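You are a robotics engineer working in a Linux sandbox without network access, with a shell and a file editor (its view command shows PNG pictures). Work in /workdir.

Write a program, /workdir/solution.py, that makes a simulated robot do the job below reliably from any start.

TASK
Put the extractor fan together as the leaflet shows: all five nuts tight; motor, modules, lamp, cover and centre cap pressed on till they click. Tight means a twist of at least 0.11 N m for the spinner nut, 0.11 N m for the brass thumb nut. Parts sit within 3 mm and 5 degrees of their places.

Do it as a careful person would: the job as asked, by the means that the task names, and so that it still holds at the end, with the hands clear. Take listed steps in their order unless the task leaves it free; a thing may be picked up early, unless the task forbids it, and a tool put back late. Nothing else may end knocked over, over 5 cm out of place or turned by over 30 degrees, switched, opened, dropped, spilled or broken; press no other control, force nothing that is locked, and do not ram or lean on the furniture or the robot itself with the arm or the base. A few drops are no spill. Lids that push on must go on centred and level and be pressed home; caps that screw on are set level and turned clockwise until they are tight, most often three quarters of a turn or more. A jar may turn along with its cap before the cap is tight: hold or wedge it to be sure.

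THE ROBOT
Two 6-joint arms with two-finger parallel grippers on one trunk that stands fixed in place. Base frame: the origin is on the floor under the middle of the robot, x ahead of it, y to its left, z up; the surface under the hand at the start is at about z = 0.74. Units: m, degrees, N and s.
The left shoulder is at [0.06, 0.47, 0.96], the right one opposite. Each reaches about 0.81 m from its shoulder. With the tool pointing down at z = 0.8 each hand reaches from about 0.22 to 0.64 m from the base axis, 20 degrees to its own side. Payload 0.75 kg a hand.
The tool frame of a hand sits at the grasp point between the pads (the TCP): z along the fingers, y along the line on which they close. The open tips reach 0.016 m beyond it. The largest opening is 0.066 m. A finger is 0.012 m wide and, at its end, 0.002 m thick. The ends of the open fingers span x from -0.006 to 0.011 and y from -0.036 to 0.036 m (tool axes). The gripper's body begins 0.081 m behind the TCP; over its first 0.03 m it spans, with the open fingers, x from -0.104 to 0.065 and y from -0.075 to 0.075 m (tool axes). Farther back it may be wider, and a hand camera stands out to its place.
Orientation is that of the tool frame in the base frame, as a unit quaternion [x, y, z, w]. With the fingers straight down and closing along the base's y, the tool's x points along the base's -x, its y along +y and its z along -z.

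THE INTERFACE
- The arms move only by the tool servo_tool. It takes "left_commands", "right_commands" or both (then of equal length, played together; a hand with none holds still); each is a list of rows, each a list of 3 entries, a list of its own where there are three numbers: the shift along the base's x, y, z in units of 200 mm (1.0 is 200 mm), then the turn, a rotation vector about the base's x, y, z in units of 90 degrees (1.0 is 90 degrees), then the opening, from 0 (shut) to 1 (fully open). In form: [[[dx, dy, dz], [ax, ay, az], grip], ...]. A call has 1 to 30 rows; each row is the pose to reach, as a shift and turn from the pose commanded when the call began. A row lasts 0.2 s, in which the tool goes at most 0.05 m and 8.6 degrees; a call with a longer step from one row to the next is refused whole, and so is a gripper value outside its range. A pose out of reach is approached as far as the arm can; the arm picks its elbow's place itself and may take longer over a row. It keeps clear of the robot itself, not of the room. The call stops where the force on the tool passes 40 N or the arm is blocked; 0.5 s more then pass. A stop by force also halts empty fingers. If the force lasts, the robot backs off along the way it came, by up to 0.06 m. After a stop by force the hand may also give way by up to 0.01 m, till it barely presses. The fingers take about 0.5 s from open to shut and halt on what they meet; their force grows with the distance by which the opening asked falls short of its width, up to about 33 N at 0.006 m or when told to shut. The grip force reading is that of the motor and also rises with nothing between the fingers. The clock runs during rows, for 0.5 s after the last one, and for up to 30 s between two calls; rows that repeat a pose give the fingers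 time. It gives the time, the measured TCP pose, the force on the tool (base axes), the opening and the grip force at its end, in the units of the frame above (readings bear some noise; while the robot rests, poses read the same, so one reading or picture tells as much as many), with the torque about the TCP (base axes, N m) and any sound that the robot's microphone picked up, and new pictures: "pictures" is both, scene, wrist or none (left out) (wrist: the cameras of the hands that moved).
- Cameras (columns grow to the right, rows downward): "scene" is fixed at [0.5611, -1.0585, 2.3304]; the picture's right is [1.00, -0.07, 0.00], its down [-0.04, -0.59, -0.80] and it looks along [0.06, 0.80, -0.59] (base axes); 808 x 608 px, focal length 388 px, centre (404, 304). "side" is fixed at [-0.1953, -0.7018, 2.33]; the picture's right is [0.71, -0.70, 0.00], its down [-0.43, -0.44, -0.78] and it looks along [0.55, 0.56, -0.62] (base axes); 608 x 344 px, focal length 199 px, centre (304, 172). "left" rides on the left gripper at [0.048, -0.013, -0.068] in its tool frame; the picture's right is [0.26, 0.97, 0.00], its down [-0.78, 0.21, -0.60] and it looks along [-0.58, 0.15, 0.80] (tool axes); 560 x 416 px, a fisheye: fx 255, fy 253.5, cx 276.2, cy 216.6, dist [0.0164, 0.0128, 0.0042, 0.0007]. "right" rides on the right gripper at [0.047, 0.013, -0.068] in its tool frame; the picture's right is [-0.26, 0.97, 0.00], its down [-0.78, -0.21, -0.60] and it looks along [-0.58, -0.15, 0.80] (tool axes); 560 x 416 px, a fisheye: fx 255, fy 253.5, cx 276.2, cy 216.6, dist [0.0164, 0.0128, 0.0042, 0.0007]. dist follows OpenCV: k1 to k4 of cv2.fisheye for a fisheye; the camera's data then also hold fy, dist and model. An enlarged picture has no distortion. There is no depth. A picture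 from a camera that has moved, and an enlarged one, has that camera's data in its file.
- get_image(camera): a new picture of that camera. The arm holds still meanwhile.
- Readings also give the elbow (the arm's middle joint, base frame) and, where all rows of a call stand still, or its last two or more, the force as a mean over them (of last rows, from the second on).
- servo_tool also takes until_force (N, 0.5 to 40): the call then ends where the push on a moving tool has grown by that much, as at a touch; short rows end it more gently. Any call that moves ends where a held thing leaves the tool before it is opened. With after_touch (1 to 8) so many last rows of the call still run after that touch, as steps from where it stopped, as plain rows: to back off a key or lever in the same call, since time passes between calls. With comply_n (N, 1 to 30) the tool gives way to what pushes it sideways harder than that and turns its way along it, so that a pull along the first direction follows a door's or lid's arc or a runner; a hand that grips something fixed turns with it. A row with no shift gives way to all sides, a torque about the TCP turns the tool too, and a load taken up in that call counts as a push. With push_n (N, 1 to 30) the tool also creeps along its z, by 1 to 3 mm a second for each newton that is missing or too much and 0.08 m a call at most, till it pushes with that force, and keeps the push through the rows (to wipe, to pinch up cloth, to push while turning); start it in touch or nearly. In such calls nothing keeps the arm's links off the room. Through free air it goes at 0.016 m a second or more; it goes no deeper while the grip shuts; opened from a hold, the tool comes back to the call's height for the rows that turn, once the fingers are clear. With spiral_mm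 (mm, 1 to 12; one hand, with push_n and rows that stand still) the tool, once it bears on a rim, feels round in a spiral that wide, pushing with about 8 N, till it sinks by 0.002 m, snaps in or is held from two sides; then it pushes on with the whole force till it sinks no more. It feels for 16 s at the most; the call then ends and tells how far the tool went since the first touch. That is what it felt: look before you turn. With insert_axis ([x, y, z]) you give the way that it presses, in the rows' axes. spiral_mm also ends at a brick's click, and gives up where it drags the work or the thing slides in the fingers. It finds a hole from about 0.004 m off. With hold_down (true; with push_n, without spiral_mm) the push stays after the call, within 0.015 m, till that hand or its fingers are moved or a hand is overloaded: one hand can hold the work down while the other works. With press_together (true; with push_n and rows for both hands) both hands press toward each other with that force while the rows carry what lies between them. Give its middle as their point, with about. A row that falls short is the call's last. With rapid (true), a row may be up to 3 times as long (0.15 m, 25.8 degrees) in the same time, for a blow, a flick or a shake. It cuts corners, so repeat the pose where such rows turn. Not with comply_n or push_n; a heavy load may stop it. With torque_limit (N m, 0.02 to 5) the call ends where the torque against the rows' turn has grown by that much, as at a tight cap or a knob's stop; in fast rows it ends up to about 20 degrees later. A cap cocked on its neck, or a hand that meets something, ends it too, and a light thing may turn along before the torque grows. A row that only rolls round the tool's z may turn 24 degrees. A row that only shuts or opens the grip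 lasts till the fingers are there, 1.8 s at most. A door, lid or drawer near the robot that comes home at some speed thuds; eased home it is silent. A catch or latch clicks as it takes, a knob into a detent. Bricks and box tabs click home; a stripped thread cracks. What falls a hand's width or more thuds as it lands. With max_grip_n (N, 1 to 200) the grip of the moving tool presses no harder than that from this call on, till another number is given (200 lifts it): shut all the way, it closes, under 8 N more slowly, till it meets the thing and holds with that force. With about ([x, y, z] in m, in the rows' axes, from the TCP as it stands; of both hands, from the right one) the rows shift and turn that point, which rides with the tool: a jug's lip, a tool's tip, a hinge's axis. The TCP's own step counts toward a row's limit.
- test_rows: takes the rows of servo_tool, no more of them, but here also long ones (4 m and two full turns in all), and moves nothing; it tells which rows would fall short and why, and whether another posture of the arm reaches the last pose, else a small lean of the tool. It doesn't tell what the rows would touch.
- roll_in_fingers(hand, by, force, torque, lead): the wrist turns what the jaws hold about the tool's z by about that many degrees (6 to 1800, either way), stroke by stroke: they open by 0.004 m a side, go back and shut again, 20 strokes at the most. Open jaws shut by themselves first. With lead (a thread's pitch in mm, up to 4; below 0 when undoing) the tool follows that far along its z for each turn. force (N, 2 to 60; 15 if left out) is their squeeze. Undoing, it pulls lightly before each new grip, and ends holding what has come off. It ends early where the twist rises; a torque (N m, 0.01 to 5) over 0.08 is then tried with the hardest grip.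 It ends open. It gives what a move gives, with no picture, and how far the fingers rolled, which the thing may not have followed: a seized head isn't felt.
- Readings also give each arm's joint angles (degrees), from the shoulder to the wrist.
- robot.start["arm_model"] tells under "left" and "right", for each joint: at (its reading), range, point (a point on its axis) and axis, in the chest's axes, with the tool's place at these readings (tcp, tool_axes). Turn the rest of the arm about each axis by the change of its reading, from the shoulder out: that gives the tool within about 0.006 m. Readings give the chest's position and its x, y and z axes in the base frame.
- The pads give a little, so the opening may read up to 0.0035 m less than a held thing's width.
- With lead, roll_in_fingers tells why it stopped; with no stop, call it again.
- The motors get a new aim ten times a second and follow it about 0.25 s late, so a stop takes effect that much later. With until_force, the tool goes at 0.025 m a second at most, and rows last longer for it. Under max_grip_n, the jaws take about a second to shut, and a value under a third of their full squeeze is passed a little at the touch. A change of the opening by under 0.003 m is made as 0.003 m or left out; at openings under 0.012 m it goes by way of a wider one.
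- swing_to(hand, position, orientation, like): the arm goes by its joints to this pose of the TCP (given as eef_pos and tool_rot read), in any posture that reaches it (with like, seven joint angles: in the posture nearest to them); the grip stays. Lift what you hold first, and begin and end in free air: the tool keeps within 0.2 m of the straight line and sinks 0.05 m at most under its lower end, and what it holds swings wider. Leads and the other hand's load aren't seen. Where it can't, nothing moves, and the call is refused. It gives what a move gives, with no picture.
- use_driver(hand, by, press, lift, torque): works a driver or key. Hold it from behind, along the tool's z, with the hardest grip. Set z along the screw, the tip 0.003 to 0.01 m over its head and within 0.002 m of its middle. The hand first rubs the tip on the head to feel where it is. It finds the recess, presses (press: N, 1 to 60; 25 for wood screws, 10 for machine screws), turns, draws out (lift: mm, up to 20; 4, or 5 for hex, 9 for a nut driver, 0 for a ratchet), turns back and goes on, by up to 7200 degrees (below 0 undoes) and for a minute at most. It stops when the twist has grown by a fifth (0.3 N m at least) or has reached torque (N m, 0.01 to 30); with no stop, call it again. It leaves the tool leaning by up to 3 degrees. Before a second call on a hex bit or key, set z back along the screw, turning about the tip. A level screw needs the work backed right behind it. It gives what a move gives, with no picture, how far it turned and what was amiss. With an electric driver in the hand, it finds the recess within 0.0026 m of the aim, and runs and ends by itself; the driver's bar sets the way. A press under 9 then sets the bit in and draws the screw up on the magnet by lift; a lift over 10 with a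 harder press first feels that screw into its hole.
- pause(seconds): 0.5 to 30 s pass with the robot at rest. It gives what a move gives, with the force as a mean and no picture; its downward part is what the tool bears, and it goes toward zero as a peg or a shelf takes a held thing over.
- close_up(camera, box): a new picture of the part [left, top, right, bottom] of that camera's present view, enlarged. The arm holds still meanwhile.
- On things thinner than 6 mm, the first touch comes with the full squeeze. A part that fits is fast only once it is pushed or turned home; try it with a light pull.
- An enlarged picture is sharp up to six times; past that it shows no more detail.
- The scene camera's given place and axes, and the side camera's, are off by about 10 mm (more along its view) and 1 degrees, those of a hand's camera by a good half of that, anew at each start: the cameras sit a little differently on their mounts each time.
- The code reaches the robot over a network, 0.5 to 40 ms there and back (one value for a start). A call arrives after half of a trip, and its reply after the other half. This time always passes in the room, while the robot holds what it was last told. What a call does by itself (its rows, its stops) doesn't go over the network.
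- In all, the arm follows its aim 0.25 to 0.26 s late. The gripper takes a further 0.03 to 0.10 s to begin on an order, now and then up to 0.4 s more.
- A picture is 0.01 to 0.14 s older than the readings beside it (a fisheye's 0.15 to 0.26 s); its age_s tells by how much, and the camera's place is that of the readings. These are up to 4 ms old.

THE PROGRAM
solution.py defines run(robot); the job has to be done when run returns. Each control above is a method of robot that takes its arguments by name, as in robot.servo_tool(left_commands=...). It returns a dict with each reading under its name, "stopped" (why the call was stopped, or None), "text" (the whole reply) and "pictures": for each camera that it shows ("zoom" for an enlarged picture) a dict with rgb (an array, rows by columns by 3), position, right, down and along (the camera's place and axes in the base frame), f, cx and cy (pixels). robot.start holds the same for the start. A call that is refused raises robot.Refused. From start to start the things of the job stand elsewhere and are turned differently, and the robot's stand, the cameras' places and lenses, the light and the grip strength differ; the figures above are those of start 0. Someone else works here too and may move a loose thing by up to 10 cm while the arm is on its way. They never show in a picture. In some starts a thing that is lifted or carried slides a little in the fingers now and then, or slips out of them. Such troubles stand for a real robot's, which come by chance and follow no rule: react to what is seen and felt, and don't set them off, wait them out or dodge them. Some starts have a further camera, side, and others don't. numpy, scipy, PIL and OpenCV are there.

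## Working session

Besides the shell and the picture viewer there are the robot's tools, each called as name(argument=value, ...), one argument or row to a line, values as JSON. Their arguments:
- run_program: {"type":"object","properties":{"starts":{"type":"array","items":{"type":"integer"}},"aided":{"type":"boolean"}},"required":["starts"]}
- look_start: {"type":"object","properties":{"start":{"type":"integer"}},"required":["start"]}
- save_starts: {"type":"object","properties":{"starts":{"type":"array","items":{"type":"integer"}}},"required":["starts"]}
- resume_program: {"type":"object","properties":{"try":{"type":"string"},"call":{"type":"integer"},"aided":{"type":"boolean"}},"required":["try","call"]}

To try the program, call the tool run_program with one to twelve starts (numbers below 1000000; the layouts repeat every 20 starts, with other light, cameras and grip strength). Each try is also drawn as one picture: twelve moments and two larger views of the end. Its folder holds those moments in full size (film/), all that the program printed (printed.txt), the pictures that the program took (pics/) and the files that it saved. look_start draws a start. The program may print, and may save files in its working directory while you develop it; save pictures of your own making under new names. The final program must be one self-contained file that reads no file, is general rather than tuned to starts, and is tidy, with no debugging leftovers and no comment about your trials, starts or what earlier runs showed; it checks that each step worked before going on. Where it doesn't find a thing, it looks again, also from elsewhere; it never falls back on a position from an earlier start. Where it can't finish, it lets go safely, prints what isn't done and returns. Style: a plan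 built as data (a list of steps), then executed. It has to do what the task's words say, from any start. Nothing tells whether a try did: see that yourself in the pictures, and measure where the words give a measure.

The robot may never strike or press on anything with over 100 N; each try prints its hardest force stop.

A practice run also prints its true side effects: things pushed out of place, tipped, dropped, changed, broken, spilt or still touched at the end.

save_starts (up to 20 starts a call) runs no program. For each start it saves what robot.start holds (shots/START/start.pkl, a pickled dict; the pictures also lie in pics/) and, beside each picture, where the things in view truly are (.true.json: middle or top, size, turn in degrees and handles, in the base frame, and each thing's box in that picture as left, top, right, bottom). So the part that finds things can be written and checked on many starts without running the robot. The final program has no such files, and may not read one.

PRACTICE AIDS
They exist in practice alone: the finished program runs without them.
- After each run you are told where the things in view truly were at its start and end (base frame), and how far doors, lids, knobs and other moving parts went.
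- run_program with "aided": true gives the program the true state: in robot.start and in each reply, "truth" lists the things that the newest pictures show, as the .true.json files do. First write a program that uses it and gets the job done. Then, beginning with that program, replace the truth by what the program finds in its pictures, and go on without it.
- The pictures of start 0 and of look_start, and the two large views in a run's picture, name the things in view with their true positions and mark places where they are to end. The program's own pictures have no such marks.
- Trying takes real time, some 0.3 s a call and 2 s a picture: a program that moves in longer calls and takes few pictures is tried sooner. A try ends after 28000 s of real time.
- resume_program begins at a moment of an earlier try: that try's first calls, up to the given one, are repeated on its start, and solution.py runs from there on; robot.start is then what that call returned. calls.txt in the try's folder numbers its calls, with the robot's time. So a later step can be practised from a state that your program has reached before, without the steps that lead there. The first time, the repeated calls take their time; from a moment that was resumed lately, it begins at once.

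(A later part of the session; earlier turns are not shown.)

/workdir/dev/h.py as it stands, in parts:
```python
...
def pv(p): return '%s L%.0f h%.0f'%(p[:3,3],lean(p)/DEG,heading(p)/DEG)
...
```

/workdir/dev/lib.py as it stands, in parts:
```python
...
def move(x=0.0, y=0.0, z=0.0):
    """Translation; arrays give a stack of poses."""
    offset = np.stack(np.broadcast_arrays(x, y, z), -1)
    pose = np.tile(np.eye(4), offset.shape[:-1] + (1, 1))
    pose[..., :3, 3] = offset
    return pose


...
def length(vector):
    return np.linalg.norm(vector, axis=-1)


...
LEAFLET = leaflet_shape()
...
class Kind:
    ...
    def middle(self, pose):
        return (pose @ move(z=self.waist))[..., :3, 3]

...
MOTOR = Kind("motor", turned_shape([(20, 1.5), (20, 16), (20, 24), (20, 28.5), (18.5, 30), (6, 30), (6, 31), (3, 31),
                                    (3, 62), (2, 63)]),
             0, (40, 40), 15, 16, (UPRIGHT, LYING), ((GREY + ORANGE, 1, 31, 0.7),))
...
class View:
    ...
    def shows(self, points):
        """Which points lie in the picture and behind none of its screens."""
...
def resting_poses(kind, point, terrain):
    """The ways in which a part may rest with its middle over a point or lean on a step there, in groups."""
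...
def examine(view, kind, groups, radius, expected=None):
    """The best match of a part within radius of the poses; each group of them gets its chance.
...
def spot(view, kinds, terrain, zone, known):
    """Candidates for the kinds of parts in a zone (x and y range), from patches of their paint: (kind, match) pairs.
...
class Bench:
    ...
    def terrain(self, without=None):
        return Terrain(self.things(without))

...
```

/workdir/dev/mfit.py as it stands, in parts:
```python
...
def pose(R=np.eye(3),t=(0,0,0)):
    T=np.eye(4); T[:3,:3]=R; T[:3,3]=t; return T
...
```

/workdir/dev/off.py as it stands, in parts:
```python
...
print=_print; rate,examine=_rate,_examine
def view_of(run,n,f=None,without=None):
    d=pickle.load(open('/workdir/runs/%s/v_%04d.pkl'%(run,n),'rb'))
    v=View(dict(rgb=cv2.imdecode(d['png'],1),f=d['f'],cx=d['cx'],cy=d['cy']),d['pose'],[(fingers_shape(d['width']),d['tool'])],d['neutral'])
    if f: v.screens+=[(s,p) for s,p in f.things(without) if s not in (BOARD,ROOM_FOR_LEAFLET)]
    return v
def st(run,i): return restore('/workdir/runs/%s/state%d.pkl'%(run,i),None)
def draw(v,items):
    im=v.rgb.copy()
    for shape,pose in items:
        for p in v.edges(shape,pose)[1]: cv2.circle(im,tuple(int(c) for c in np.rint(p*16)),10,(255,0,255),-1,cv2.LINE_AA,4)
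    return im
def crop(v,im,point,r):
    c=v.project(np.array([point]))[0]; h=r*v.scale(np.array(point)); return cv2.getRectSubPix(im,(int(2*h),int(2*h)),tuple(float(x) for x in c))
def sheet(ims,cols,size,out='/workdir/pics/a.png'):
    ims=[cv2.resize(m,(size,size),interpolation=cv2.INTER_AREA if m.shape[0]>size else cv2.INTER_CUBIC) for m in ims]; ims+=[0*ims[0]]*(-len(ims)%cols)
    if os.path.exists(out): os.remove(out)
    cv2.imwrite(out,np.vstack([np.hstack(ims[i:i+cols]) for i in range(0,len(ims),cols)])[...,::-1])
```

View /workdir/runs/055_start60/film.png

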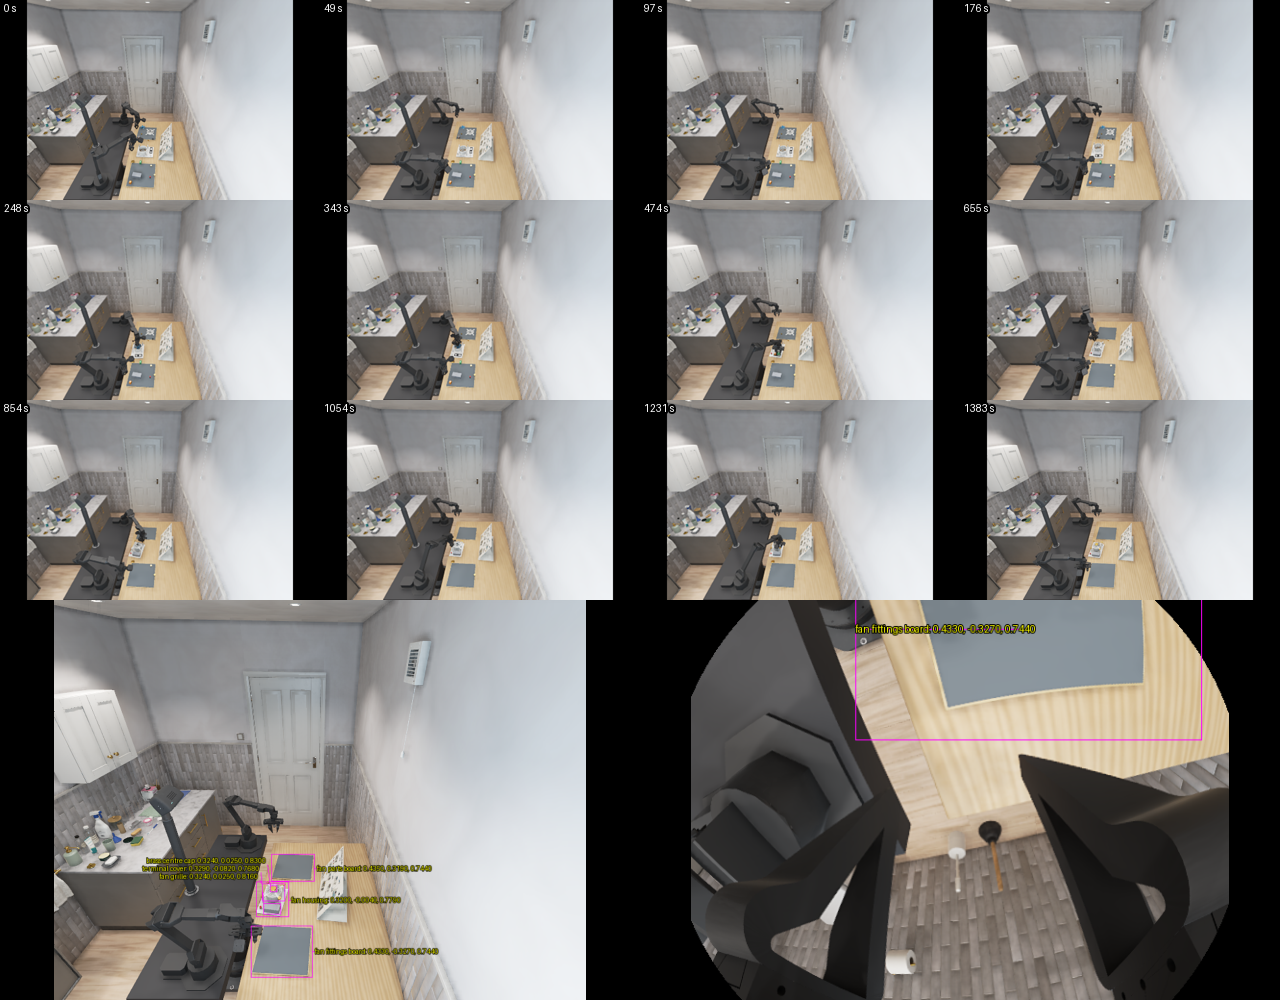

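```bash
cd /workdir; awk '/== 5 /{p=1} /== 7 /{p=0} p' runs/055_start78/log.txt | cut -c1-200; cat > /tmp/a.py <<'E'
exec(open('/workdir/dev/off.py').read())
r='055_start78'; f=st(r,7); P=move(572.6,245.3,748.2); ims=[]
mid=np.array([572+7,245,765.])
for p in sorted(glob.glob('/workdir/runs/%s/v_*.pkl'%r)):
    n=int(p[-8:-4])
    if n<45 or n>352: continue
    v=view_of(r,n)
    if v.shows(mid[None])[0] and length(v.pose[:3,3]-mid)<480:
        c=spot(v,[MOTOR],f.terrain(LEAFLET),((400,700),(100,400)),[])
        m=examine(v,MOTOR,resting_poses(MOTOR,np.r_[mid[:2],748],f.terrain(LEAFLET)),15)
        print(n,'dist %.0f'%length(v.pose[:3,3]-mid),[('%.2f'%x.score,pv(x.pose)) for k,x in c if length(MOTOR.middle(x.pose)-mid)<45],'direct %.2f'%m.score,pv(m.pose))
        ims.append(crop(v,draw(v,[(MOTOR.shape,m.pose)]),mid,60))
sheet(ims[:16],4,330)
E
python3 /tmp/a.py
```

```text
  49   88 == 5 find the parts (real 147 s, cpu 9)
  51   90   scores motor 0.00 impel 0.00 spinn 0.00 lamp 0.74 humid 1.09 timer 1.02 termi 0.65 grill 0.00 thumb 0.40 thumb 0.00 thumb 0.00 thumb 0.00 centr 0.61
  53   97   scores motor 0.00 impel 0.00 spinn 0.00 lamp 0.74 humid 1.09 timer 1.02 termi 0.65 grill 0.00 thumb 0.69 thumb 0.40 thumb 0.00 thumb 0.00 centr 0.70
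  55  102   scores motor 0.00 impel 0.00 spinn 0.38 lamp 0.74 humid 1.09 timer 1.02 termi 0.65 grill 0.00 thumb 0.69 thumb 0.40 thumb 0.00 thumb 0.00 centr 0.70
  57  107   scores motor 0.00 impel 0.00 spinn 0.43 lamp 0.74 humid 1.09 timer 1.02 termi 0.84 grill 0.00 thumb 0.69 thumb 0.48 thumb 0.00 thumb 0.00 centr 0.70
  59  112   scores motor 0.00 impel 0.00 spinn 0.43 lamp 0.74 humid 1.09 timer 1.02 termi 0.84 grill 0.00 thumb 0.69 thumb 0.48 thumb 0.00 thumb 0.00 centr 0.70
  62  118   scores motor 0.00 impel 0.71 spinn 0.43 lamp 0.74 humid 1.09 timer 1.02 termi 0.84 grill 0.64 thumb 0.69 thumb 0.48 thumb 0.00 thumb 0.00 centr 0.70
  64  122   scores motor 0.00 impel 0.71 spinn 0.43 lamp 0.74 humid 1.09 timer 1.02 termi 0.84 grill 0.64 thumb 0.69 thumb 0.48 thumb 0.00 thumb 0.00 centr 0.70
  66  127   scores motor 0.00 impel 0.71 spinn 0.45 lamp 0.74 humid 1.09 timer 1.02 termi 0.84 grill 0.64 thumb 0.69 thumb 0.48 thumb 0.00 thumb 0.00 centr 0.70
  68  131   scores motor 0.00 impel 0.71 spinn 0.45 lamp 0.74 humid 1.09 timer 1.02 termi 0.84 grill 0.64 thumb 0.69 thumb 0.48 thumb 0.00 thumb 0.00 centr 0.70
  70  135   scores motor 0.00 impel 0.71 spinn 0.73 lamp 0.74 humid 1.09 timer 1.02 termi 0.84 grill 0.64 thumb 0.74 thumb 0.69 thumb 0.48 thumb 0.00 centr 0.70
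  72  139   scores motor 0.00 impel 0.71 spinn 0.73 lamp 0.74 humid 1.09 timer 1.02 termi 0.84 grill 0.64 thumb 0.74 thumb 0.69 thumb 0.48 thumb 0.00 centr 0.70
  74  143   scores motor 0.00 impel 0.71 spinn 0.73 lamp 0.74 humid 1.09 timer 1.02 termi 0.84 grill 0.64 thumb 0.74 thumb 0.69 thumb 0.48 thumb 0.00 centr 0.70
  76  146   scores motor 0.00 impel 0.71 spinn 0.73 lamp 0.74 humid 1.09 timer 1.02 termi 0.84 grill 0.64 thumb 0.74 thumb 0.69 thumb 0.48 thumb 0.00 centr 0.70
  78  148   scores motor 0.00 impel 0.71 spinn 0.73 lamp 0.74 humid 1.09 timer 1.02 termi 0.84 grill 0.64 thumb 0.74 thumb 0.69 thumb 0.48 thumb 0.00 centr 0.70
  80  153   scores motor 0.00 impel 0.71 spinn 0.73 lamp 0.74 humid 1.09 timer 1.02 termi 0.84 grill 0.64 thumb 0.74 thumb 0.69 thumb 0.48 thumb 0.00 centr 0.70
  82  156   scores motor 0.29 impel 0.71 spinn 0.73 lamp 0.74 humid 1.09 timer 1.02 termi 0.84 grill 0.64 thumb 0.74 thumb 0.69 thumb 0.48 thumb 0.00 centr 0.70
  84  161   scores motor 0.29 impel 0.71 spinn 0.73 lamp 0.74 humid 1.09 timer 1.02 termi 0.84 grill 0.64 thumb 0.74 thumb 0.69 thumb 0.48 thumb 0.00 centr 0.70
  86  165   scores motor 0.29 impel 0.71 spinn 0.73 lamp 0.74 humid 1.09 timer 1.02 termi 0.84 grill 0.64 thumb 0.74 thumb 0.69 thumb 0.48 thumb 0.00 centr 0.70
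  88  170   scores motor 0.38 impel 0.71 spinn 0.73 lamp 0.74 humid 1.09 timer 1.02 termi 0.84 grill 0.64 thumb 0.74 thumb 0.69 thumb 0.48 thumb 0.00 centr 0.70
  90  172   scores motor 0.38 impel 0.71 spinn 0.73 lamp 0.74 humid 1.09 timer 1.02 termi 0.84 grill 0.64 thumb 0.74 thumb 0.69 thumb 0.48 thumb 0.00 centr 0.70
  92  177   scores motor 0.38 impel 0.71 spinn 0.73 lamp 0.74 humid 1.09 timer 1.02 termi 0.84 grill 0.64 thumb 0.74 thumb 0.69 thumb 0.48 thumb 0.00 centr 0.70
  94  183   scores motor 0.38 impel 0.71 spinn 0.73 lamp 0.74 humid 1.09 timer 1.02 termi 0.84 grill 0.64 thumb 0.74 thumb 0.69 thumb 0.48 thumb 0.00 centr 0.70
  94  183   part motor [661.7  25.1 757. ] L85 h105
  94  183   part impeller [431.7 227.7 747.3] L11 h-7
  94  183   part spinner nut [302.1 501.7 747.7] L0 h0
  94  183   part lamp [ 497.5 -400.4  747.1] L0 h0
  94  183   part humidity sensor [ 379.2 -294.2  749.9] L0 h56
  94  183   part timer [ 409.7 -169.1  749.4] L0 h160
  94  183   part terminal cover [ 531.2 -277.6  748.6] L3 h125
  94  183   part grille [512.5 437.1 748.7] L0 h79
  94  183   part thumb nut [370.5 444.  748.3] L0 h-0
  94  183   part thumb nut [ 426.4 -264.4  748.4] L0 h0
  94  183   part thumb nut [ 622.3 -168.   749.4] L90 h-95
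  94  183   part thumb nut LOST
  94  183   part centre cap [ 381.2 -395.1  748.6] L0 h0
  94  183 ## done: find the parts
  94  183 == 6 bring the housing within reach (real 337 s, cpu 42)
  96  191   housing 0.69 [-0.2 -0.2 -0. ] [ 0.  -0.1  0.5]
  99  195    settle True [ 0.5 -0.4  0.7] F 2.7 n 2
 100  197   grab miss [0.2 0.7 0.8] w 3.2
 106  209   housing 0.72 [-1.7 -2.2 -0. ] [ 0.  -0.   5.4]
 106  209   dragged left [446.1  37.3 740. ] L0 h160 -> [341.1  -7.7 740. ] L0 h-90 got [344.4  -4.7 740. ] L0 h-84 hold [ 18.5 -17.7  63. ] pitch 0
 106  209 ## done: bring the housing within reach
62 dist 370 [] direct 0.48 [573.2 244.8 748.3] L27 h-36
64 dist 295 [] direct 0.27 [565.7 249.2 760.1] L95 h41
72 dist 250 [] direct 0.27 [574.7 230.3 734.6] L3 h-0
74 dist 276 [] direct 0.27 [572.4 237.5 741.5] L4 h-0
76 dist 265 [] direct 0.24 [574.  232.1 731.6] L2 h-0
78 dist 253 [] direct 0.26 [574.4 234.  744.4] L5 h0
84 dist 257 [] direct 0.26 [571.3 241.6 736.9] L17 h-11
88 dist 265 [] direct 0.28 [573.9 233.5 746.1] L3 h0
90 dist 249 [] direct 0.26 [574.3 231.8 735.8] L2 h0
94 dist 252 [] direct 0.23 [574.2 233.4 744.5] L3 h0
350 dist 344 [('0.62', '[572.2 243.7 747.6] L27 h-13')] direct 0.37 [562.2 249.9 760.1] L84 h38
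352 dist 132 [('0.14', '[571.  243.8 748.4] L23 h-14'), ('0.17', '[573.  244.5 749.4] L24 h-13')] direct 0.13 [570.9 243.6 748.3] L23 h-21
```

View /workdir/pics/a.png

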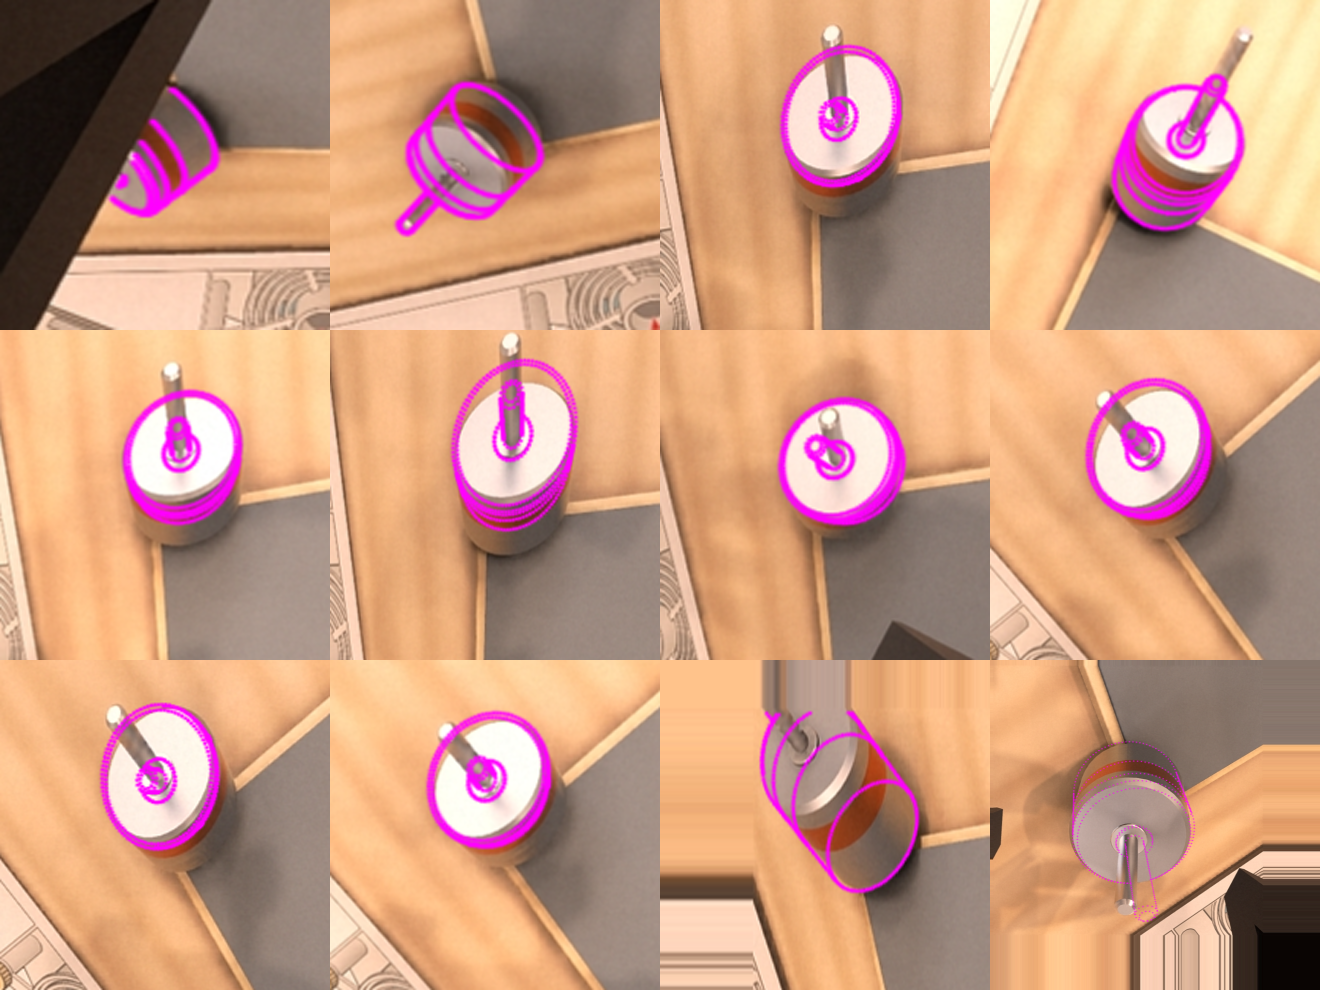

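```bash
cd /workdir; ls; ls src dev; wc -l src/*; cp -r src /tmp/src_055; ls /tmp/src_055; cat dev/b.sh; cat dev/r.py
```

```text
__pycache__
dev
pics
runs
shots
solution.py
src
start0
t_list.py
dev:
__pycache__
a7.py
a8.py
a9.py
b.sh
cal0.pkl
cal0.py
col.pkl
d1.py
d10.py
d2.py
d3.py
d4.py
d5.py
d6.py
d7.py
d8.py
d9.py
e1.py
e10.py
e11.py
e12.py
e13.py
e14.py
e15.py
e16.py
e17.py
e18.py
e19.py
e2.py
e20.py
e21.py
e22.py
e23.py
e24.py
e3.py
e4.py
e5.py
e6.py
e7.py
e8.py
e9.py
ed.py
h.py
io_.py
k1.py
k2.py
k3.py
kin.py
lib.py
m_f.py
m_g.py
m_h.py
m_p.py
m_q.py
m_r.py
m_s.py
mfit.py
mk.sh
mk2.sh
mock.py
mont.py
off.py
p1.py
p2.py
q.py
r.py
sv.py
t1.py
t2.py
t3.py
t4.py
v.py
x.py
xlib.py

src:
s1_geometry.py
s2_models.py
s2_parts.py
s3_vision.py
s4_arm.py
s5_motion.py
s5b_find.py
s6_bench.py
s7_hands.py
s8_fitter.py
s9_plan.py
   131 src/s1_geometry.py
   280 src/s2_models.py
    65 src/s2_parts.py
   198 src/s3_vision.py
   210 src/s4_arm.py
   228 src/s5_motion.py
   127 src/s5b_find.py
   320 src/s6_bench.py
   139 src/s7_hands.py
   598 src/s8_fitter.py
    49 src/s9_plan.py
  2345 total
s1_geometry.py
s2_models.py
s2_parts.py
s3_vision.py
s4_arm.py
s5_motion.py
s5b_find.py
s6_bench.py
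s7_hands.py
s8_fitter.py
s9_plan.py
#!/bin/bash
# build: library into dev/lib.py, and solution.py = library + given dev scripts
cd /workdir; cat $(ls src/s*.py | LC_ALL=C sort) > dev/lib.py; cat dev/lib.py "$@" > solution.py; python3 -m py_compile solution.py


PATIENCE=7
```

```bash
cd /workdir; cat src/s5b*
```

```text
# ------------------------------------------------------------------------------ finding parts

NEARBY = [2, 2, 2, 0.03, 0.03, 0.05]


def resting_poses(kind, point, terrain):
    """The ways in which a part may rest with its middle over a point or lean on a step there, in groups."""
    rim = compass(24)
    under, near, far = (terrain.height(point + rim * radius) for radius in (1, 7, min(kind.radius, 45) + 5))
    spins = turn("z", np.arange(0, 360 / kind.symmetry, np.clip(600 / kind.radius, 6, 12)) * DEG if kind.symmetry else [0])
    faces = turn("z", [0, np.pi / 2] if kind.symmetry == 2 else [0])
    attitudes = {UPRIGHT: spins, LYING: products(turn("z", around(24)), turn("x", LYING) @ faces),
                 UPSIDE_DOWN: turn("x", np.pi) @ spins}
    levels = [np.median(under)] + [level for level in (near.min(), near.max()) if abs(level - np.median(under)) > 5]
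    groups = [(attitudes[rest], level) for rest in kind.rests for level in levels]
    if 5 < np.ptp(far) < 15:
        x, y, _ = (far - far.mean()) @ rim
        uphill = turn("z", np.arctan2(y, x))
        leans = np.array([0.4, 0.75]) * min(np.arctan2(12, kind.radius), 45 * DEG)
        groups.append((products(uphill @ turn("y", -leans) @ inverse(uphill), spins), far.min()))
    groups = [(poses @ move(z=-kind.waist), level) for poses, level in groups]
    return [move(point[0], point[1], level - apply(poses, kind.hull)[..., 2].min(1)) @ poses for poses, level in groups]


def tidied(kind, pose):
    """A measured pose with a slight lean taken out and, for a round part, with its x axis level."""
    axis = pose[:3, 2]
    rest = min(kind.rests, key=lambda rest: abs(lean(pose) - rest))
    tidy = from_vector(np.r_[0, 0, 0, unit([-axis[1], axis[0], 0]) * (rest - lean(pose))])
    if abs(lean(pose) - rest) < min(6 * DEG, 1.5 / kind.radius):
        pose = move(*kind.middle(pose)) @ tidy @ move(*-kind.middle(pose)) @ pose
    if not kind.symmetry:
        across = pose[2, :2] if length(pose[2, :2]) > 1e-3 else pose[1, :2]
        pose = pose @ turn("z", np.arctan2(-across[0], across[1]))
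    return pose


def mark_evidence(view, kind, pose):
    """From 1 where the ring on a part's end shows, to -1 where it should but does not; 0 where one cannot tell."""
    radius, z, tolerance = kind.mark
    centre = pose @ move(z=z)
    facing = unit((inverse(centre) @ view.pose)[:3, 3])[2] * np.sign(z - kind.waist)
    rings = [apply(centre, compass(32) * (radius + share * tolerance)) for share in (-1, 1, 3)]
    shown = view.shows(rings[1])
    if facing < 0.3 or tolerance * view.scale(centre[:3, 3]) < 1.2 or shown.mean() < 0.6:
        return 0.0
    across, beside = np.median(length(np.diff([view.sample(view.lab, ring[shown]) for ring in rings], axis=0)), axis=1)
    return np.clip((across - 1.3 * beside - 3) / 2.5, -1, 1) * min(1, (facing - 0.3) / 0.2)


def rate(view, kind, match, whole=True):
    """Weighs a match's score by the part's paint and mark, by what is out of sight and by how likely its lean is."""
    eye = (inverse(match.pose) @ view.pose)[:3, 3]
    score = match.score * (1.0 if lean(match.pose) < 50 * DEG else 0.93)
    if kind.mark:
        score *= 1 + 0.3 * (mark_evidence(view, kind, match.pose) - max(mark_evidence(view, kind, kind.flipped(match.pose)), 0))
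    for index, (points, (paint, _, _, needed)) in enumerate(zip(kind.patches, kind.coats)):
        facing = points[~kind.shape.hides(points, eye)]
        facing = apply(match.pose, facing * [0.9, 0.9, 1])
        shown = facing[view.shows(facing)]
        if index == 0 and whole:
            score *= np.sqrt(len(shown) / max(len(facing), 1))
        if len(shown) > 0.1 * len(points):
            score *= 0.2 + 0.8 * min(1, view.painted(paint, shown).mean() / needed)
    return Match(match.pose, score, match.information)


def twirl(view, kind, match):
    """Shakes a match out of a wrong heading, which the round middle of a part does not show."""
    poses = match.pose @ turn("z", spread(-np.pi / kind.symmetry, np.pi / kind.symmetry, 2 / kind.radius))
    found = sweep(view, kind.shape, poses, np.zeros((1, 3)), 1.5, 3, 400, screened=True)
    return max([match] + [fit([view], kind.shape, pose, 2.5, (pose, NEARBY)) for pose in found], key=lambda match: match.score)


def examine(view, kind, groups, radius, expected=None):
    """The best match of a part within radius of the poses; each group of them gets its chance.

    With an expected pose the best match is shaken and turned over, and the end that was up is taken as the likelier.
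    """
    def fitted(pose, reach):
        return rate(view, kind, fit([view], kind.shape, pose, reach, (pose, [25, 25, 2, 0.06, 0.06, 1], move(*kind.middle(pose)))))

    def worth(match):
        return match.score * (1.12 if expected is not None and match.pose[:3, 2] @ expected[:3, 2] > 0.7 else 1)

    step = np.clip(kind.radius / 8, 1.3, 3.0)
    found = []
    for poses in groups:
        found += sweep(view, kind.shape, poses, disc(radius, step), step, 3, 70, 2 if len(poses) < 3 else 1, screened=True)
    found += [kind.flipped(pose) for pose in found if abs(lean(pose) - LYING) < 0.1]
    best = max((fitted(pose, 1.5 * step) for pose in found), key=worth)
    if expected is not None:
        best = max([best] + [fitted(move(*offset) @ best.pose, step) for offset in np.r_[np.eye(3), -np.eye(3)] * step], key=worth)
        if UPSIDE_DOWN in kind.rests:
            best = max(best, fitted(kind.flipped(best.pose), 1.0), key=worth)
    return best


def spot(view, kinds, terrain, zone, known):
    """Candidates for the kinds of parts in a zone (x and y range), from patches of their paint: (kind, match) pairs.

    The known places (kinds and poses), with their shadows, are left out.
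    """
    cell = 2.5
    xs, ys = (np.arange(low, high, cell) for low, high in zone)
    points = lattice(xs, ys, [0.0])
    points[:, 2] = terrain.height(points)
    shown = view.shows(points + [0, 0, 10]) & (length(points - view.pose[:3, 3]) < 480)
    for kind, pose in known:
        shown &= length((points - kind.middle(pose))[:, :2]) > kind.core + 4
    candidates = []
    for kind in kinds:
        patch = np.zeros(len(points), np.float32)
        tops = points[shown] + [0, 0, min(0.7 * kind.height, 28)]
        patch[shown] = np.mean([view.painted(paint, tops) for paint, *_ in kind.coats], axis=0)
        size = min(kind.radius, 50) / cell
        narrow, wide = (cv2.GaussianBlur(patch.reshape(len(xs), len(ys)), (0, 0), share * size) for share in (0.55, 1.3))
        blobs = (narrow - 0.7 * wide).ravel()
        for _ in range(6 if kind in (NUT, SPINNER) else 3):
            if blobs.max() < 0.08:
                break
            point = points[blobs.argmax()]
            blobs[length(points - point) < 1.5 * kind.radius] = 0
            candidates.append((kind, examine(view, kind, resting_poses(kind, point, terrain), 8 + 0.35 * kind.radius)))
    return candidates
```

```bash
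cd /workdir; cat src/s6_*
```

```text
# ------------------------------------------------------------------------------------- bench

@dataclass(eq=False)
class Part:
    kind: Kind
    pose: np.ndarray = None     # where it was last seen or held
    lost: bool = True
    seat: np.ndarray = None     # its pose in the housing's frame once it has been let go there
    done: bool = False
    mishaps: tuple = ()         # tool poses from which taking it has failed
    doubted: bool = False

    def lying(self):
        return bool(abs(lean(self.pose) - LYING) < 35 * DEG)


PART_SURE, PART_SEEN, PART_THERE = 0.56, 0.36, 0.3
LAST_SEARCH = 3600.0    # s
CALIBRATION_VIEWS = ((260, 0, 25, 0), (230, 50, 35, -50), (230, -50, 35, 60), (200, 0, 12, 100), (300, 0, 45, -20),
                     (220, 0, 15, -100))


class Bench:
    """The table as the robot knows it, and the looking that keeps this up to date."""

    def __init__(self, robot, kinds):
        self.link = Link(robot)
        self.arms = [Arm(self.link, name) for name in ("left", "right")]
        self.housing = None
        self.leaflet = (ROOM_FOR_LEAFLET, move(z=TABLE))
        self.boards = {}
        self.parts = [Part(kind) for kind in kinds]
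        self.decoys = []        # kinds and places at which a part was believed to be, but could not be had

    def holder(self, part):
        return next((arm for arm in self.arms if arm.load and arm.load[0] is part), None)

    def loose(self):
        return [part for part in self.parts if not part.lost and part.seat is None and not self.holder(part)]

    def places(self):
        """Kinds and poses of the parts that a lost one must not be confused with."""
        return ([(part.kind, part.pose) for part in self.loose()]
                + [(NUT, self.housing @ part.seat) for part in self.parts if part.kind is NUT and part.seat is not None])

    def front(self):
        """The x up to which the table is known to reach."""
        return min(pose[0, 3] for pose in self.boards.values()) - 170

    def footing(self):
        """The housing's pose, put flat on the table unless it clearly rests on something."""
        return self.housing if lean(self.housing) > 1.2 * DEG else on_table(self.housing)

    def assembly(self, without=None):
        """The shape of the housing with what has been put on it."""
        shape = Shape(HOUSING.spacing)
        shape.add(HOUSING, np.eye(4), edged=True)
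        for part in self.parts:
            if part.seat is not None and part is not without:
                shape.add(part.kind.shape, part.seat, edged=part.kind in (GRILLE, COVER))
        return shape

    def things(self, without=None):
        """Shapes and poses of what stands on the table, without a part, the HOUSING or the LEAFLET."""
        things = [(BOARD, on_table(pose)) for pose in self.boards.values()] + [self.leaflet] * (without is not LEAFLET)
        things += [(part.kind.shape, part.pose) for part in self.loose() if part is not without]
        if self.housing is not None and without is not HOUSING:
            things.append((self.assembly(without), self.footing()))
        return things

    def terrain(self, without=None):
        return Terrain(self.things(without))

    def high_terrain(self):
        """The terrain with room for things that may be anywhere."""
        return Terrain(self.things() + [(ROOM_FOR_PARTS, move(z=TABLE))])

    def use(self, arm):
        """Gets the other arm out of the way."""
        park(self.arms[arm is self.arms[0]], self.high_terrain())
        return arm

    def nearest_arm(self, point):
        return min(self.arms, key=lambda arm: length(arm.shoulder[:3, 3] - point))

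    def look(self, arm, point, radius, without=None):
        """A view in which the known things, but for one, count as blocking the sight."""
        view = arm.look(point, radius)
        view.screens += [(shape, pose) for shape, pose in self.things(without)
                         if shape not in (BOARD, ROOM_FOR_LEAFLET) and length(pose[:3, 3] - point) < radius + 260]
        if arm.load and arm.load[0] is not without:
            view.screens.append((arm.load[0].kind.shape, arm.tool() @ arm.load[1]))
        return view

    def calibrate(self, side):
        """Measures an arm's errors on its fingers and on the housing; the second arm takes on the first one's frame."""
        arm, terrain = self.use(self.arms[side]), self.high_terrain()
        fingers = {}
        for bearing, aside in ((0, 0), (25, 70), (-25, -70), (0, 0)):
            centre = np.array([440, aside, TABLE]) if self.housing is None else self.housing[:3, 3]
            go_to_view(arm, terrain, centre + [0, 0, 30], 400, bearing, 20, 0)
            for opening in (24, WIDEST):
                sight = fingers.get(opening) or sight_fingers(arm, opening, 5 if fingers else 16)
                if sight:
                    fingers[opening] = sight
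                    calibrate(arm, list(fingers.values()), [])
            arm.set_grip(WIDEST, rest=0)
            sights = self._sight_housing(arm, terrain, centre, list(fingers.values())) if fingers else []
            if len(sights) < 5:
                continue
            housing, misfits = calibrate(arm, list(fingers.values()), sights)
            if (misfits > 25).sum() > 1:
                continue
            if self.housing is not None:
                gap = inverse(self.housing) @ housing
                if length(gap[:3, 3]) < 40 and abs(heading(gap)) < 4 * DEG:
                    housing, _ = calibrate(arm, list(fingers.values()), sights, self.housing)
            self.housing = housing
            return
        raise Trouble("the housing was not seen well enough")

    @staticmethod
    def _sight_housing(arm, terrain, centre, fingers):
        """Matches the housing from several sides, calibrating along the way."""
        view = arm.look(centre + [0, 0, 30], 250)
        match = search_housing(view, HOUSING, centre, 130)
        if match.score < HOUSING_SEEN - 0.08:
            return []
        sights = [(arm.joints(), in_camera(view, match))]
        for place in CALIBRATION_VIEWS:
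            housing, _ = calibrate(arm, fingers, sights)
            go_to_view(arm, terrain, housing[:3, 3] + [0, 0, 30], *place)
            view = arm.look(housing[:3, 3] + [0, 0, 30], 135)
            match = refind_housing(view, HOUSING, housing, 25)
            if match.score < HOUSING_SEEN:
                match = search_housing(view, HOUSING, housing[:3, 3], 95)
            if match.score > HOUSING_SEEN:
                sights.append((arm.joints(), in_camera(view, match)))
        return sights

    def find_leaflet(self):
        """Finds the leaflet's stand; failing that, room is left for it all along the back of the table."""
        arm = self.use(self.arms[0])
        point = np.array([700, self.housing[1, 3] + 30, TABLE + 100])
        for bearing, roll in ((-45, 45), (-60, 0), (-30, -30)):
            go_to_view(arm, self.high_terrain(), point, 440, bearing, 50, roll)
            view = arm.look(point, 320).without_print()
            match = search_flat(view, LEAFLET, point + [30, 0, 0], 190, np.arange(-20, 21, 4) * DEG)
            if match.score > 0.4:
                self.leaflet = (LEAFLET, on_table(match.pose))
                return

    def find_board(self, side):
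        """Finds the board on an arm's side, and takes its mat as the camera's measure of colour."""
        arm = self.use(self.arms[side])
        point = np.array([420, 0.8 * self.housing[1, 3] + 330 * arm.side, TABLE + BOARD_THICKNESS])
        for bearing, slant in ((0, 10), (40, 25), (-40, 25), (90, 15)):
            go_to_view(arm, self.high_terrain(), point, 400, bearing, slant)
            view = arm.look(point, 300)
            match = search_flat(view, BOARD, point, 160, around(45, np.pi))
            if match.score > 0.33:
                self.boards[side] = match.pose
                mat = apply(match.pose, lattice(spread(-120, 120, 8), spread(-120, 120, 8), [BOARD_THICKNESS]))
                arm.neutral = arm.neutral + np.median(view.sample(view.tones(), mat[view.shows(mat)]), axis=0)
                return
        raise Trouble(f"the {arm.name} board was not found")

    def find_housing(self, arm):
        """Measures the housing again from some way off, wherever it is by now."""
        self.use(arm)
        shape, centre = self.assembly(), self.housing[:3, 3] + [0, 0, 30]
        for distance, bearing, radius in ((240, 0, 150), (330, 35, 240), (330, -35, 240), (420, 0, 320)):
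            go_to_view(arm, self.high_terrain(), centre, distance, bearing, 25)
            view = self.look(arm, centre, radius, without=HOUSING)
            match = refind_housing(view, shape, self.housing, 25, (self.footing(), FLAT))
            if match.score < HOUSING_SEEN:
                match = search_housing(view, shape, centre, radius - 55)
            if match.score > HOUSING_SEEN - 0.04:
                self.housing = match.pose
                return
        raise Trouble("the housing was not found again")

    def find_parts(self):
        """Looks at one stretch of the table after another until the lost parts are found."""
        if self.link.readings["clock"] > LAST_SEARCH:
            raise Trouble("there is no time left to search")
        wanted = [part for part in self.parts if part.lost]
        xs, ys = np.arange(self.front() - 10, 670, 10.0), np.arange(-680, 681, 10.0)
        points = lattice(xs, ys, [TABLE + 15])
        interest = self._interest(points, wanted).astype(np.float32)
        ground, terrain = self.terrain(LEAFLET), self.high_terrain()
        candidates, scores, arm = [], {}, None
        for count in range(22):
            worth = cv2.GaussianBlur(interest.reshape(len(xs), len(ys)), (0, 0), 5, borderType=cv2.BORDER_CONSTANT).ravel()
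            point = points[(worth * (np.where(points[:, 1] * arm.side > 0, 1, 0.2) if arm else 1)).argmax()]
            arm = self.use(self.nearest_arm(point))
            arm.grip = WIDEST
            go_to_view(arm, terrain, point, 280, (0, 40, -40)[count % 3] * (count > 7 or len(wanted) < 3), 18)
            view = self.look(arm, point, 155)
            kinds = {part.kind for part in wanted if scores.get(part, 0) <= PART_SURE + 0.1}
            zone = ((max(xs[0], point[0] - 230), point[0] + 230), (point[1] - 230, point[1] + 230))
            known = self.places() + [(part.kind, part.pose) for part in wanted if scores.get(part, 0) > PART_SURE + 0.1]
            candidates += spot(view, sorted(kinds, key=lambda kind: kind.name), ground, zone, known)
            shown = view.shows(points).reshape(len(xs), len(ys)).astype(np.uint8)
            interest *= 1 - 0.9 * cv2.erode(shown, np.ones((5, 5))).ravel()
            interest *= 1 - 0.5 * np.exp(-np.square(length(points - point) / 50))
            scores = self._assign(wanted, candidates)
            if min(scores.values()) > max(PART_SURE - 0.02 * max(count - 3 - len(wanted) // 2, 0), PART_SEEN):
                break
        for part in wanted:
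            part.lost = not scores[part]

    def _interest(self, points, wanted):
        """How likely it is that a wanted part lies at each point."""
        interest = np.full(len(points), 0.01)
        for part in wanted:
            if part.pose is not None:
                interest += np.exp(-0.5 * np.square(length(points[:, :2] - part.pose[:2, 3]) / 75))
        for board in self.boards.values():
            beyond = (np.abs(apply(inverse(board), points)[:, :2]) - [135, 150]).max(1)
            interest += np.clip((75 - beyond) / 40, 0, 1) * (1 if any(part.pose is None for part in wanted) else 0.3)
        return interest

    def _assign(self, wanted, candidates):
        """Gives each wanted part the best candidate that overlaps nothing surer; returns the scores."""
        def worth(entry):
            kind, middle = entry[0], entry[0].middle(entry[1].pose)
            on_housing = (np.abs(inverse(self.housing) @ np.r_[middle, 1])[:2] < [108, 80]).all()
            flaws = int(on_housing) + int(middle[0] < self.front() + 10) + self._doubts(kind, middle)
            return entry[1].score * 0.75 ** flaws

        taken = self.places()
        scores = dict.fromkeys(wanted, 0.0)
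        for kind, match in sorted(candidates, key=worth, reverse=True):
            part = next((part for part in wanted if part.kind is kind and not scores[part]), None)
            apart = all(length((kind.middle(match.pose) - other.middle(pose))[:2]) > 0.85 * (kind.core + other.core)
                        for other, pose in taken)
            if part and apart and match.score >= PART_SEEN:
                scores[part], part.pose = worth((kind, match)), tidied(kind, match.pose)
                taken.append((kind, match.pose))
        return scores

    def _doubts(self, kind, point):
        return sum(other is kind and length(point - place) < 15 for other, place in self.decoys)

    def doubt(self, part):
        """Has a part looked for anew, with less trust in what was taken for it; after other troubles, its neighbours too."""
        middle = part.kind.middle(part.pose)
        if part.doubted or part.mishaps:
            for other in self.loose():
                other.lost = length(other.pose[:3, 3] - middle) < 150
        part.lost = part.doubted = True
        self.decoys.append((part.kind, middle))

    def measure_loose(self, arm, part):
        """Measures a loose part from close by. It is lost if it is not there; a poor likeness does once nothing better is found."""
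        kind, middle = part.kind, part.kind.middle(part.pose)
        view = self.look(arm, middle, kind.radius + 24, without=part)
        match = examine(view, kind, [part.pose[None]] + resting_poses(kind, middle, self.terrain(part)), 15, part.pose)
        if match.score < max(PART_THERE, (0.48 if kind is NUT else PART_SEEN) - 0.07 * self._doubts(kind, middle)):
            self.doubt(part)
        else:
            part.pose = tidied(kind, match.pose)

    def inspect(self, part):
        """Goes to look at a loose part from close by: at a lying one from its nearer end, to tell which end is its top."""
        middle = part.kind.middle(part.pose)
        arm = self.use(self.nearest_arm(middle))
        arm.grip = WIDEST
        bearing = np.arctan2(*part.pose[1::-1, 2]) - np.arctan2(*(arm.shoulder[:3, 3] - middle)[1::-1])
        for place in [(135, wrapped(bearing, np.pi) / DEG, 50)] * part.lying() + [(160, 0, 25), (240, 0, 30)]:
            try:
                go_to_view(arm, self.terrain(), middle, *place)
            except Trouble:
                continue
            return self.measure_loose(arm, part)
        self.doubt(part)

    def measure_held(self, arm):
        """Measures the part in the fingers, and the housing under it; tells whether the housing was where expected."""
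        part, held = arm.load
        kind, tool = part.kind, arm.tool()
        view = self.look(arm, (tool @ held)[:3, 3], max(65, kind.radius + 15), without=HOUSING)
        view.screens.pop()
        poses = tool @ PAD @ turn("y", np.arange(-14, 15, 7) * DEG) @ inverse(PAD) @ held
        offsets = lattice(spread(-8, 8, 0.8), [-0.8, 0, 0.8], spread(-8, 8, 0.8)) @ tool[:3, :3].T
        found = sweep(view, kind.shape, poses, offsets, 0.8, 8, peaks=3, screened=True)
        matches = [fit([view], kind.shape, pose, 1.5, (pose, NEARBY)) for pose in [tool @ held] + found]
        match = max(matches, key=lambda match: match.score + 0.03 * (match is matches[0]))
        if kind is GRILLE:
            match = twirl(view, kind, match)
        if match.score > 0.3:
            arm.load = (part, inverse(tool) @ match.pose)
        view.screens.append((kind.shape, tool @ arm.load[1]))
        return self.measure_housing(view)

    def measure_housing(self, view, without=None, pivot=None):
        """Measures the housing close to where it was; tells whether it was there."""
        match = refind_housing(view, self.assembly(without), self.housing, 12, (self.footing(), FLAT), pivot)
        if match.score > HOUSING_THERE:
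            self.housing = match.pose
        return match.score > HOUSING_THERE

    def measure_seated(self, arm, part, reach):
        """The pose in the housing's frame of a part that is up to reach above its seat, or None if it is not seen there."""
        kind = part.kind
        view = self.look(arm, kind.middle(self.housing @ part.seat), max(65, kind.radius + 15), without=HOUSING)
        view.screens.append((kind.shape, self.housing @ part.seat))
        if not self.measure_housing(view, part, part.seat if kind in (NUT, SPINNER) else None):
            return None
        view.screens[-1] = (self.assembly(part), self.housing)
        poses = self.housing @ part.seat @ turn("z", around(12, 72 * DEG) if kind is IMPELLER else [0])
        found = sweep(view, kind.shape, poses, disc(1, 1, np.arange(-2, reach + 2)), 1.0, 3, peaks=3, screened=True)
        match = max((rate(view, kind, fit([view], kind.shape, pose, 2.0, (pose, [0.2, 0.2, 9, 0.02, 0.02, 1])), False)
                     for pose in [poses[0]] + found), key=lambda match: match.score)
        if kind is GRILLE:
            match = twirl(view, kind, match)
        return inverse(self.housing) @ match.pose if match.score > (0.52 if kind is GRILLE else PART_SEEN) else None
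```

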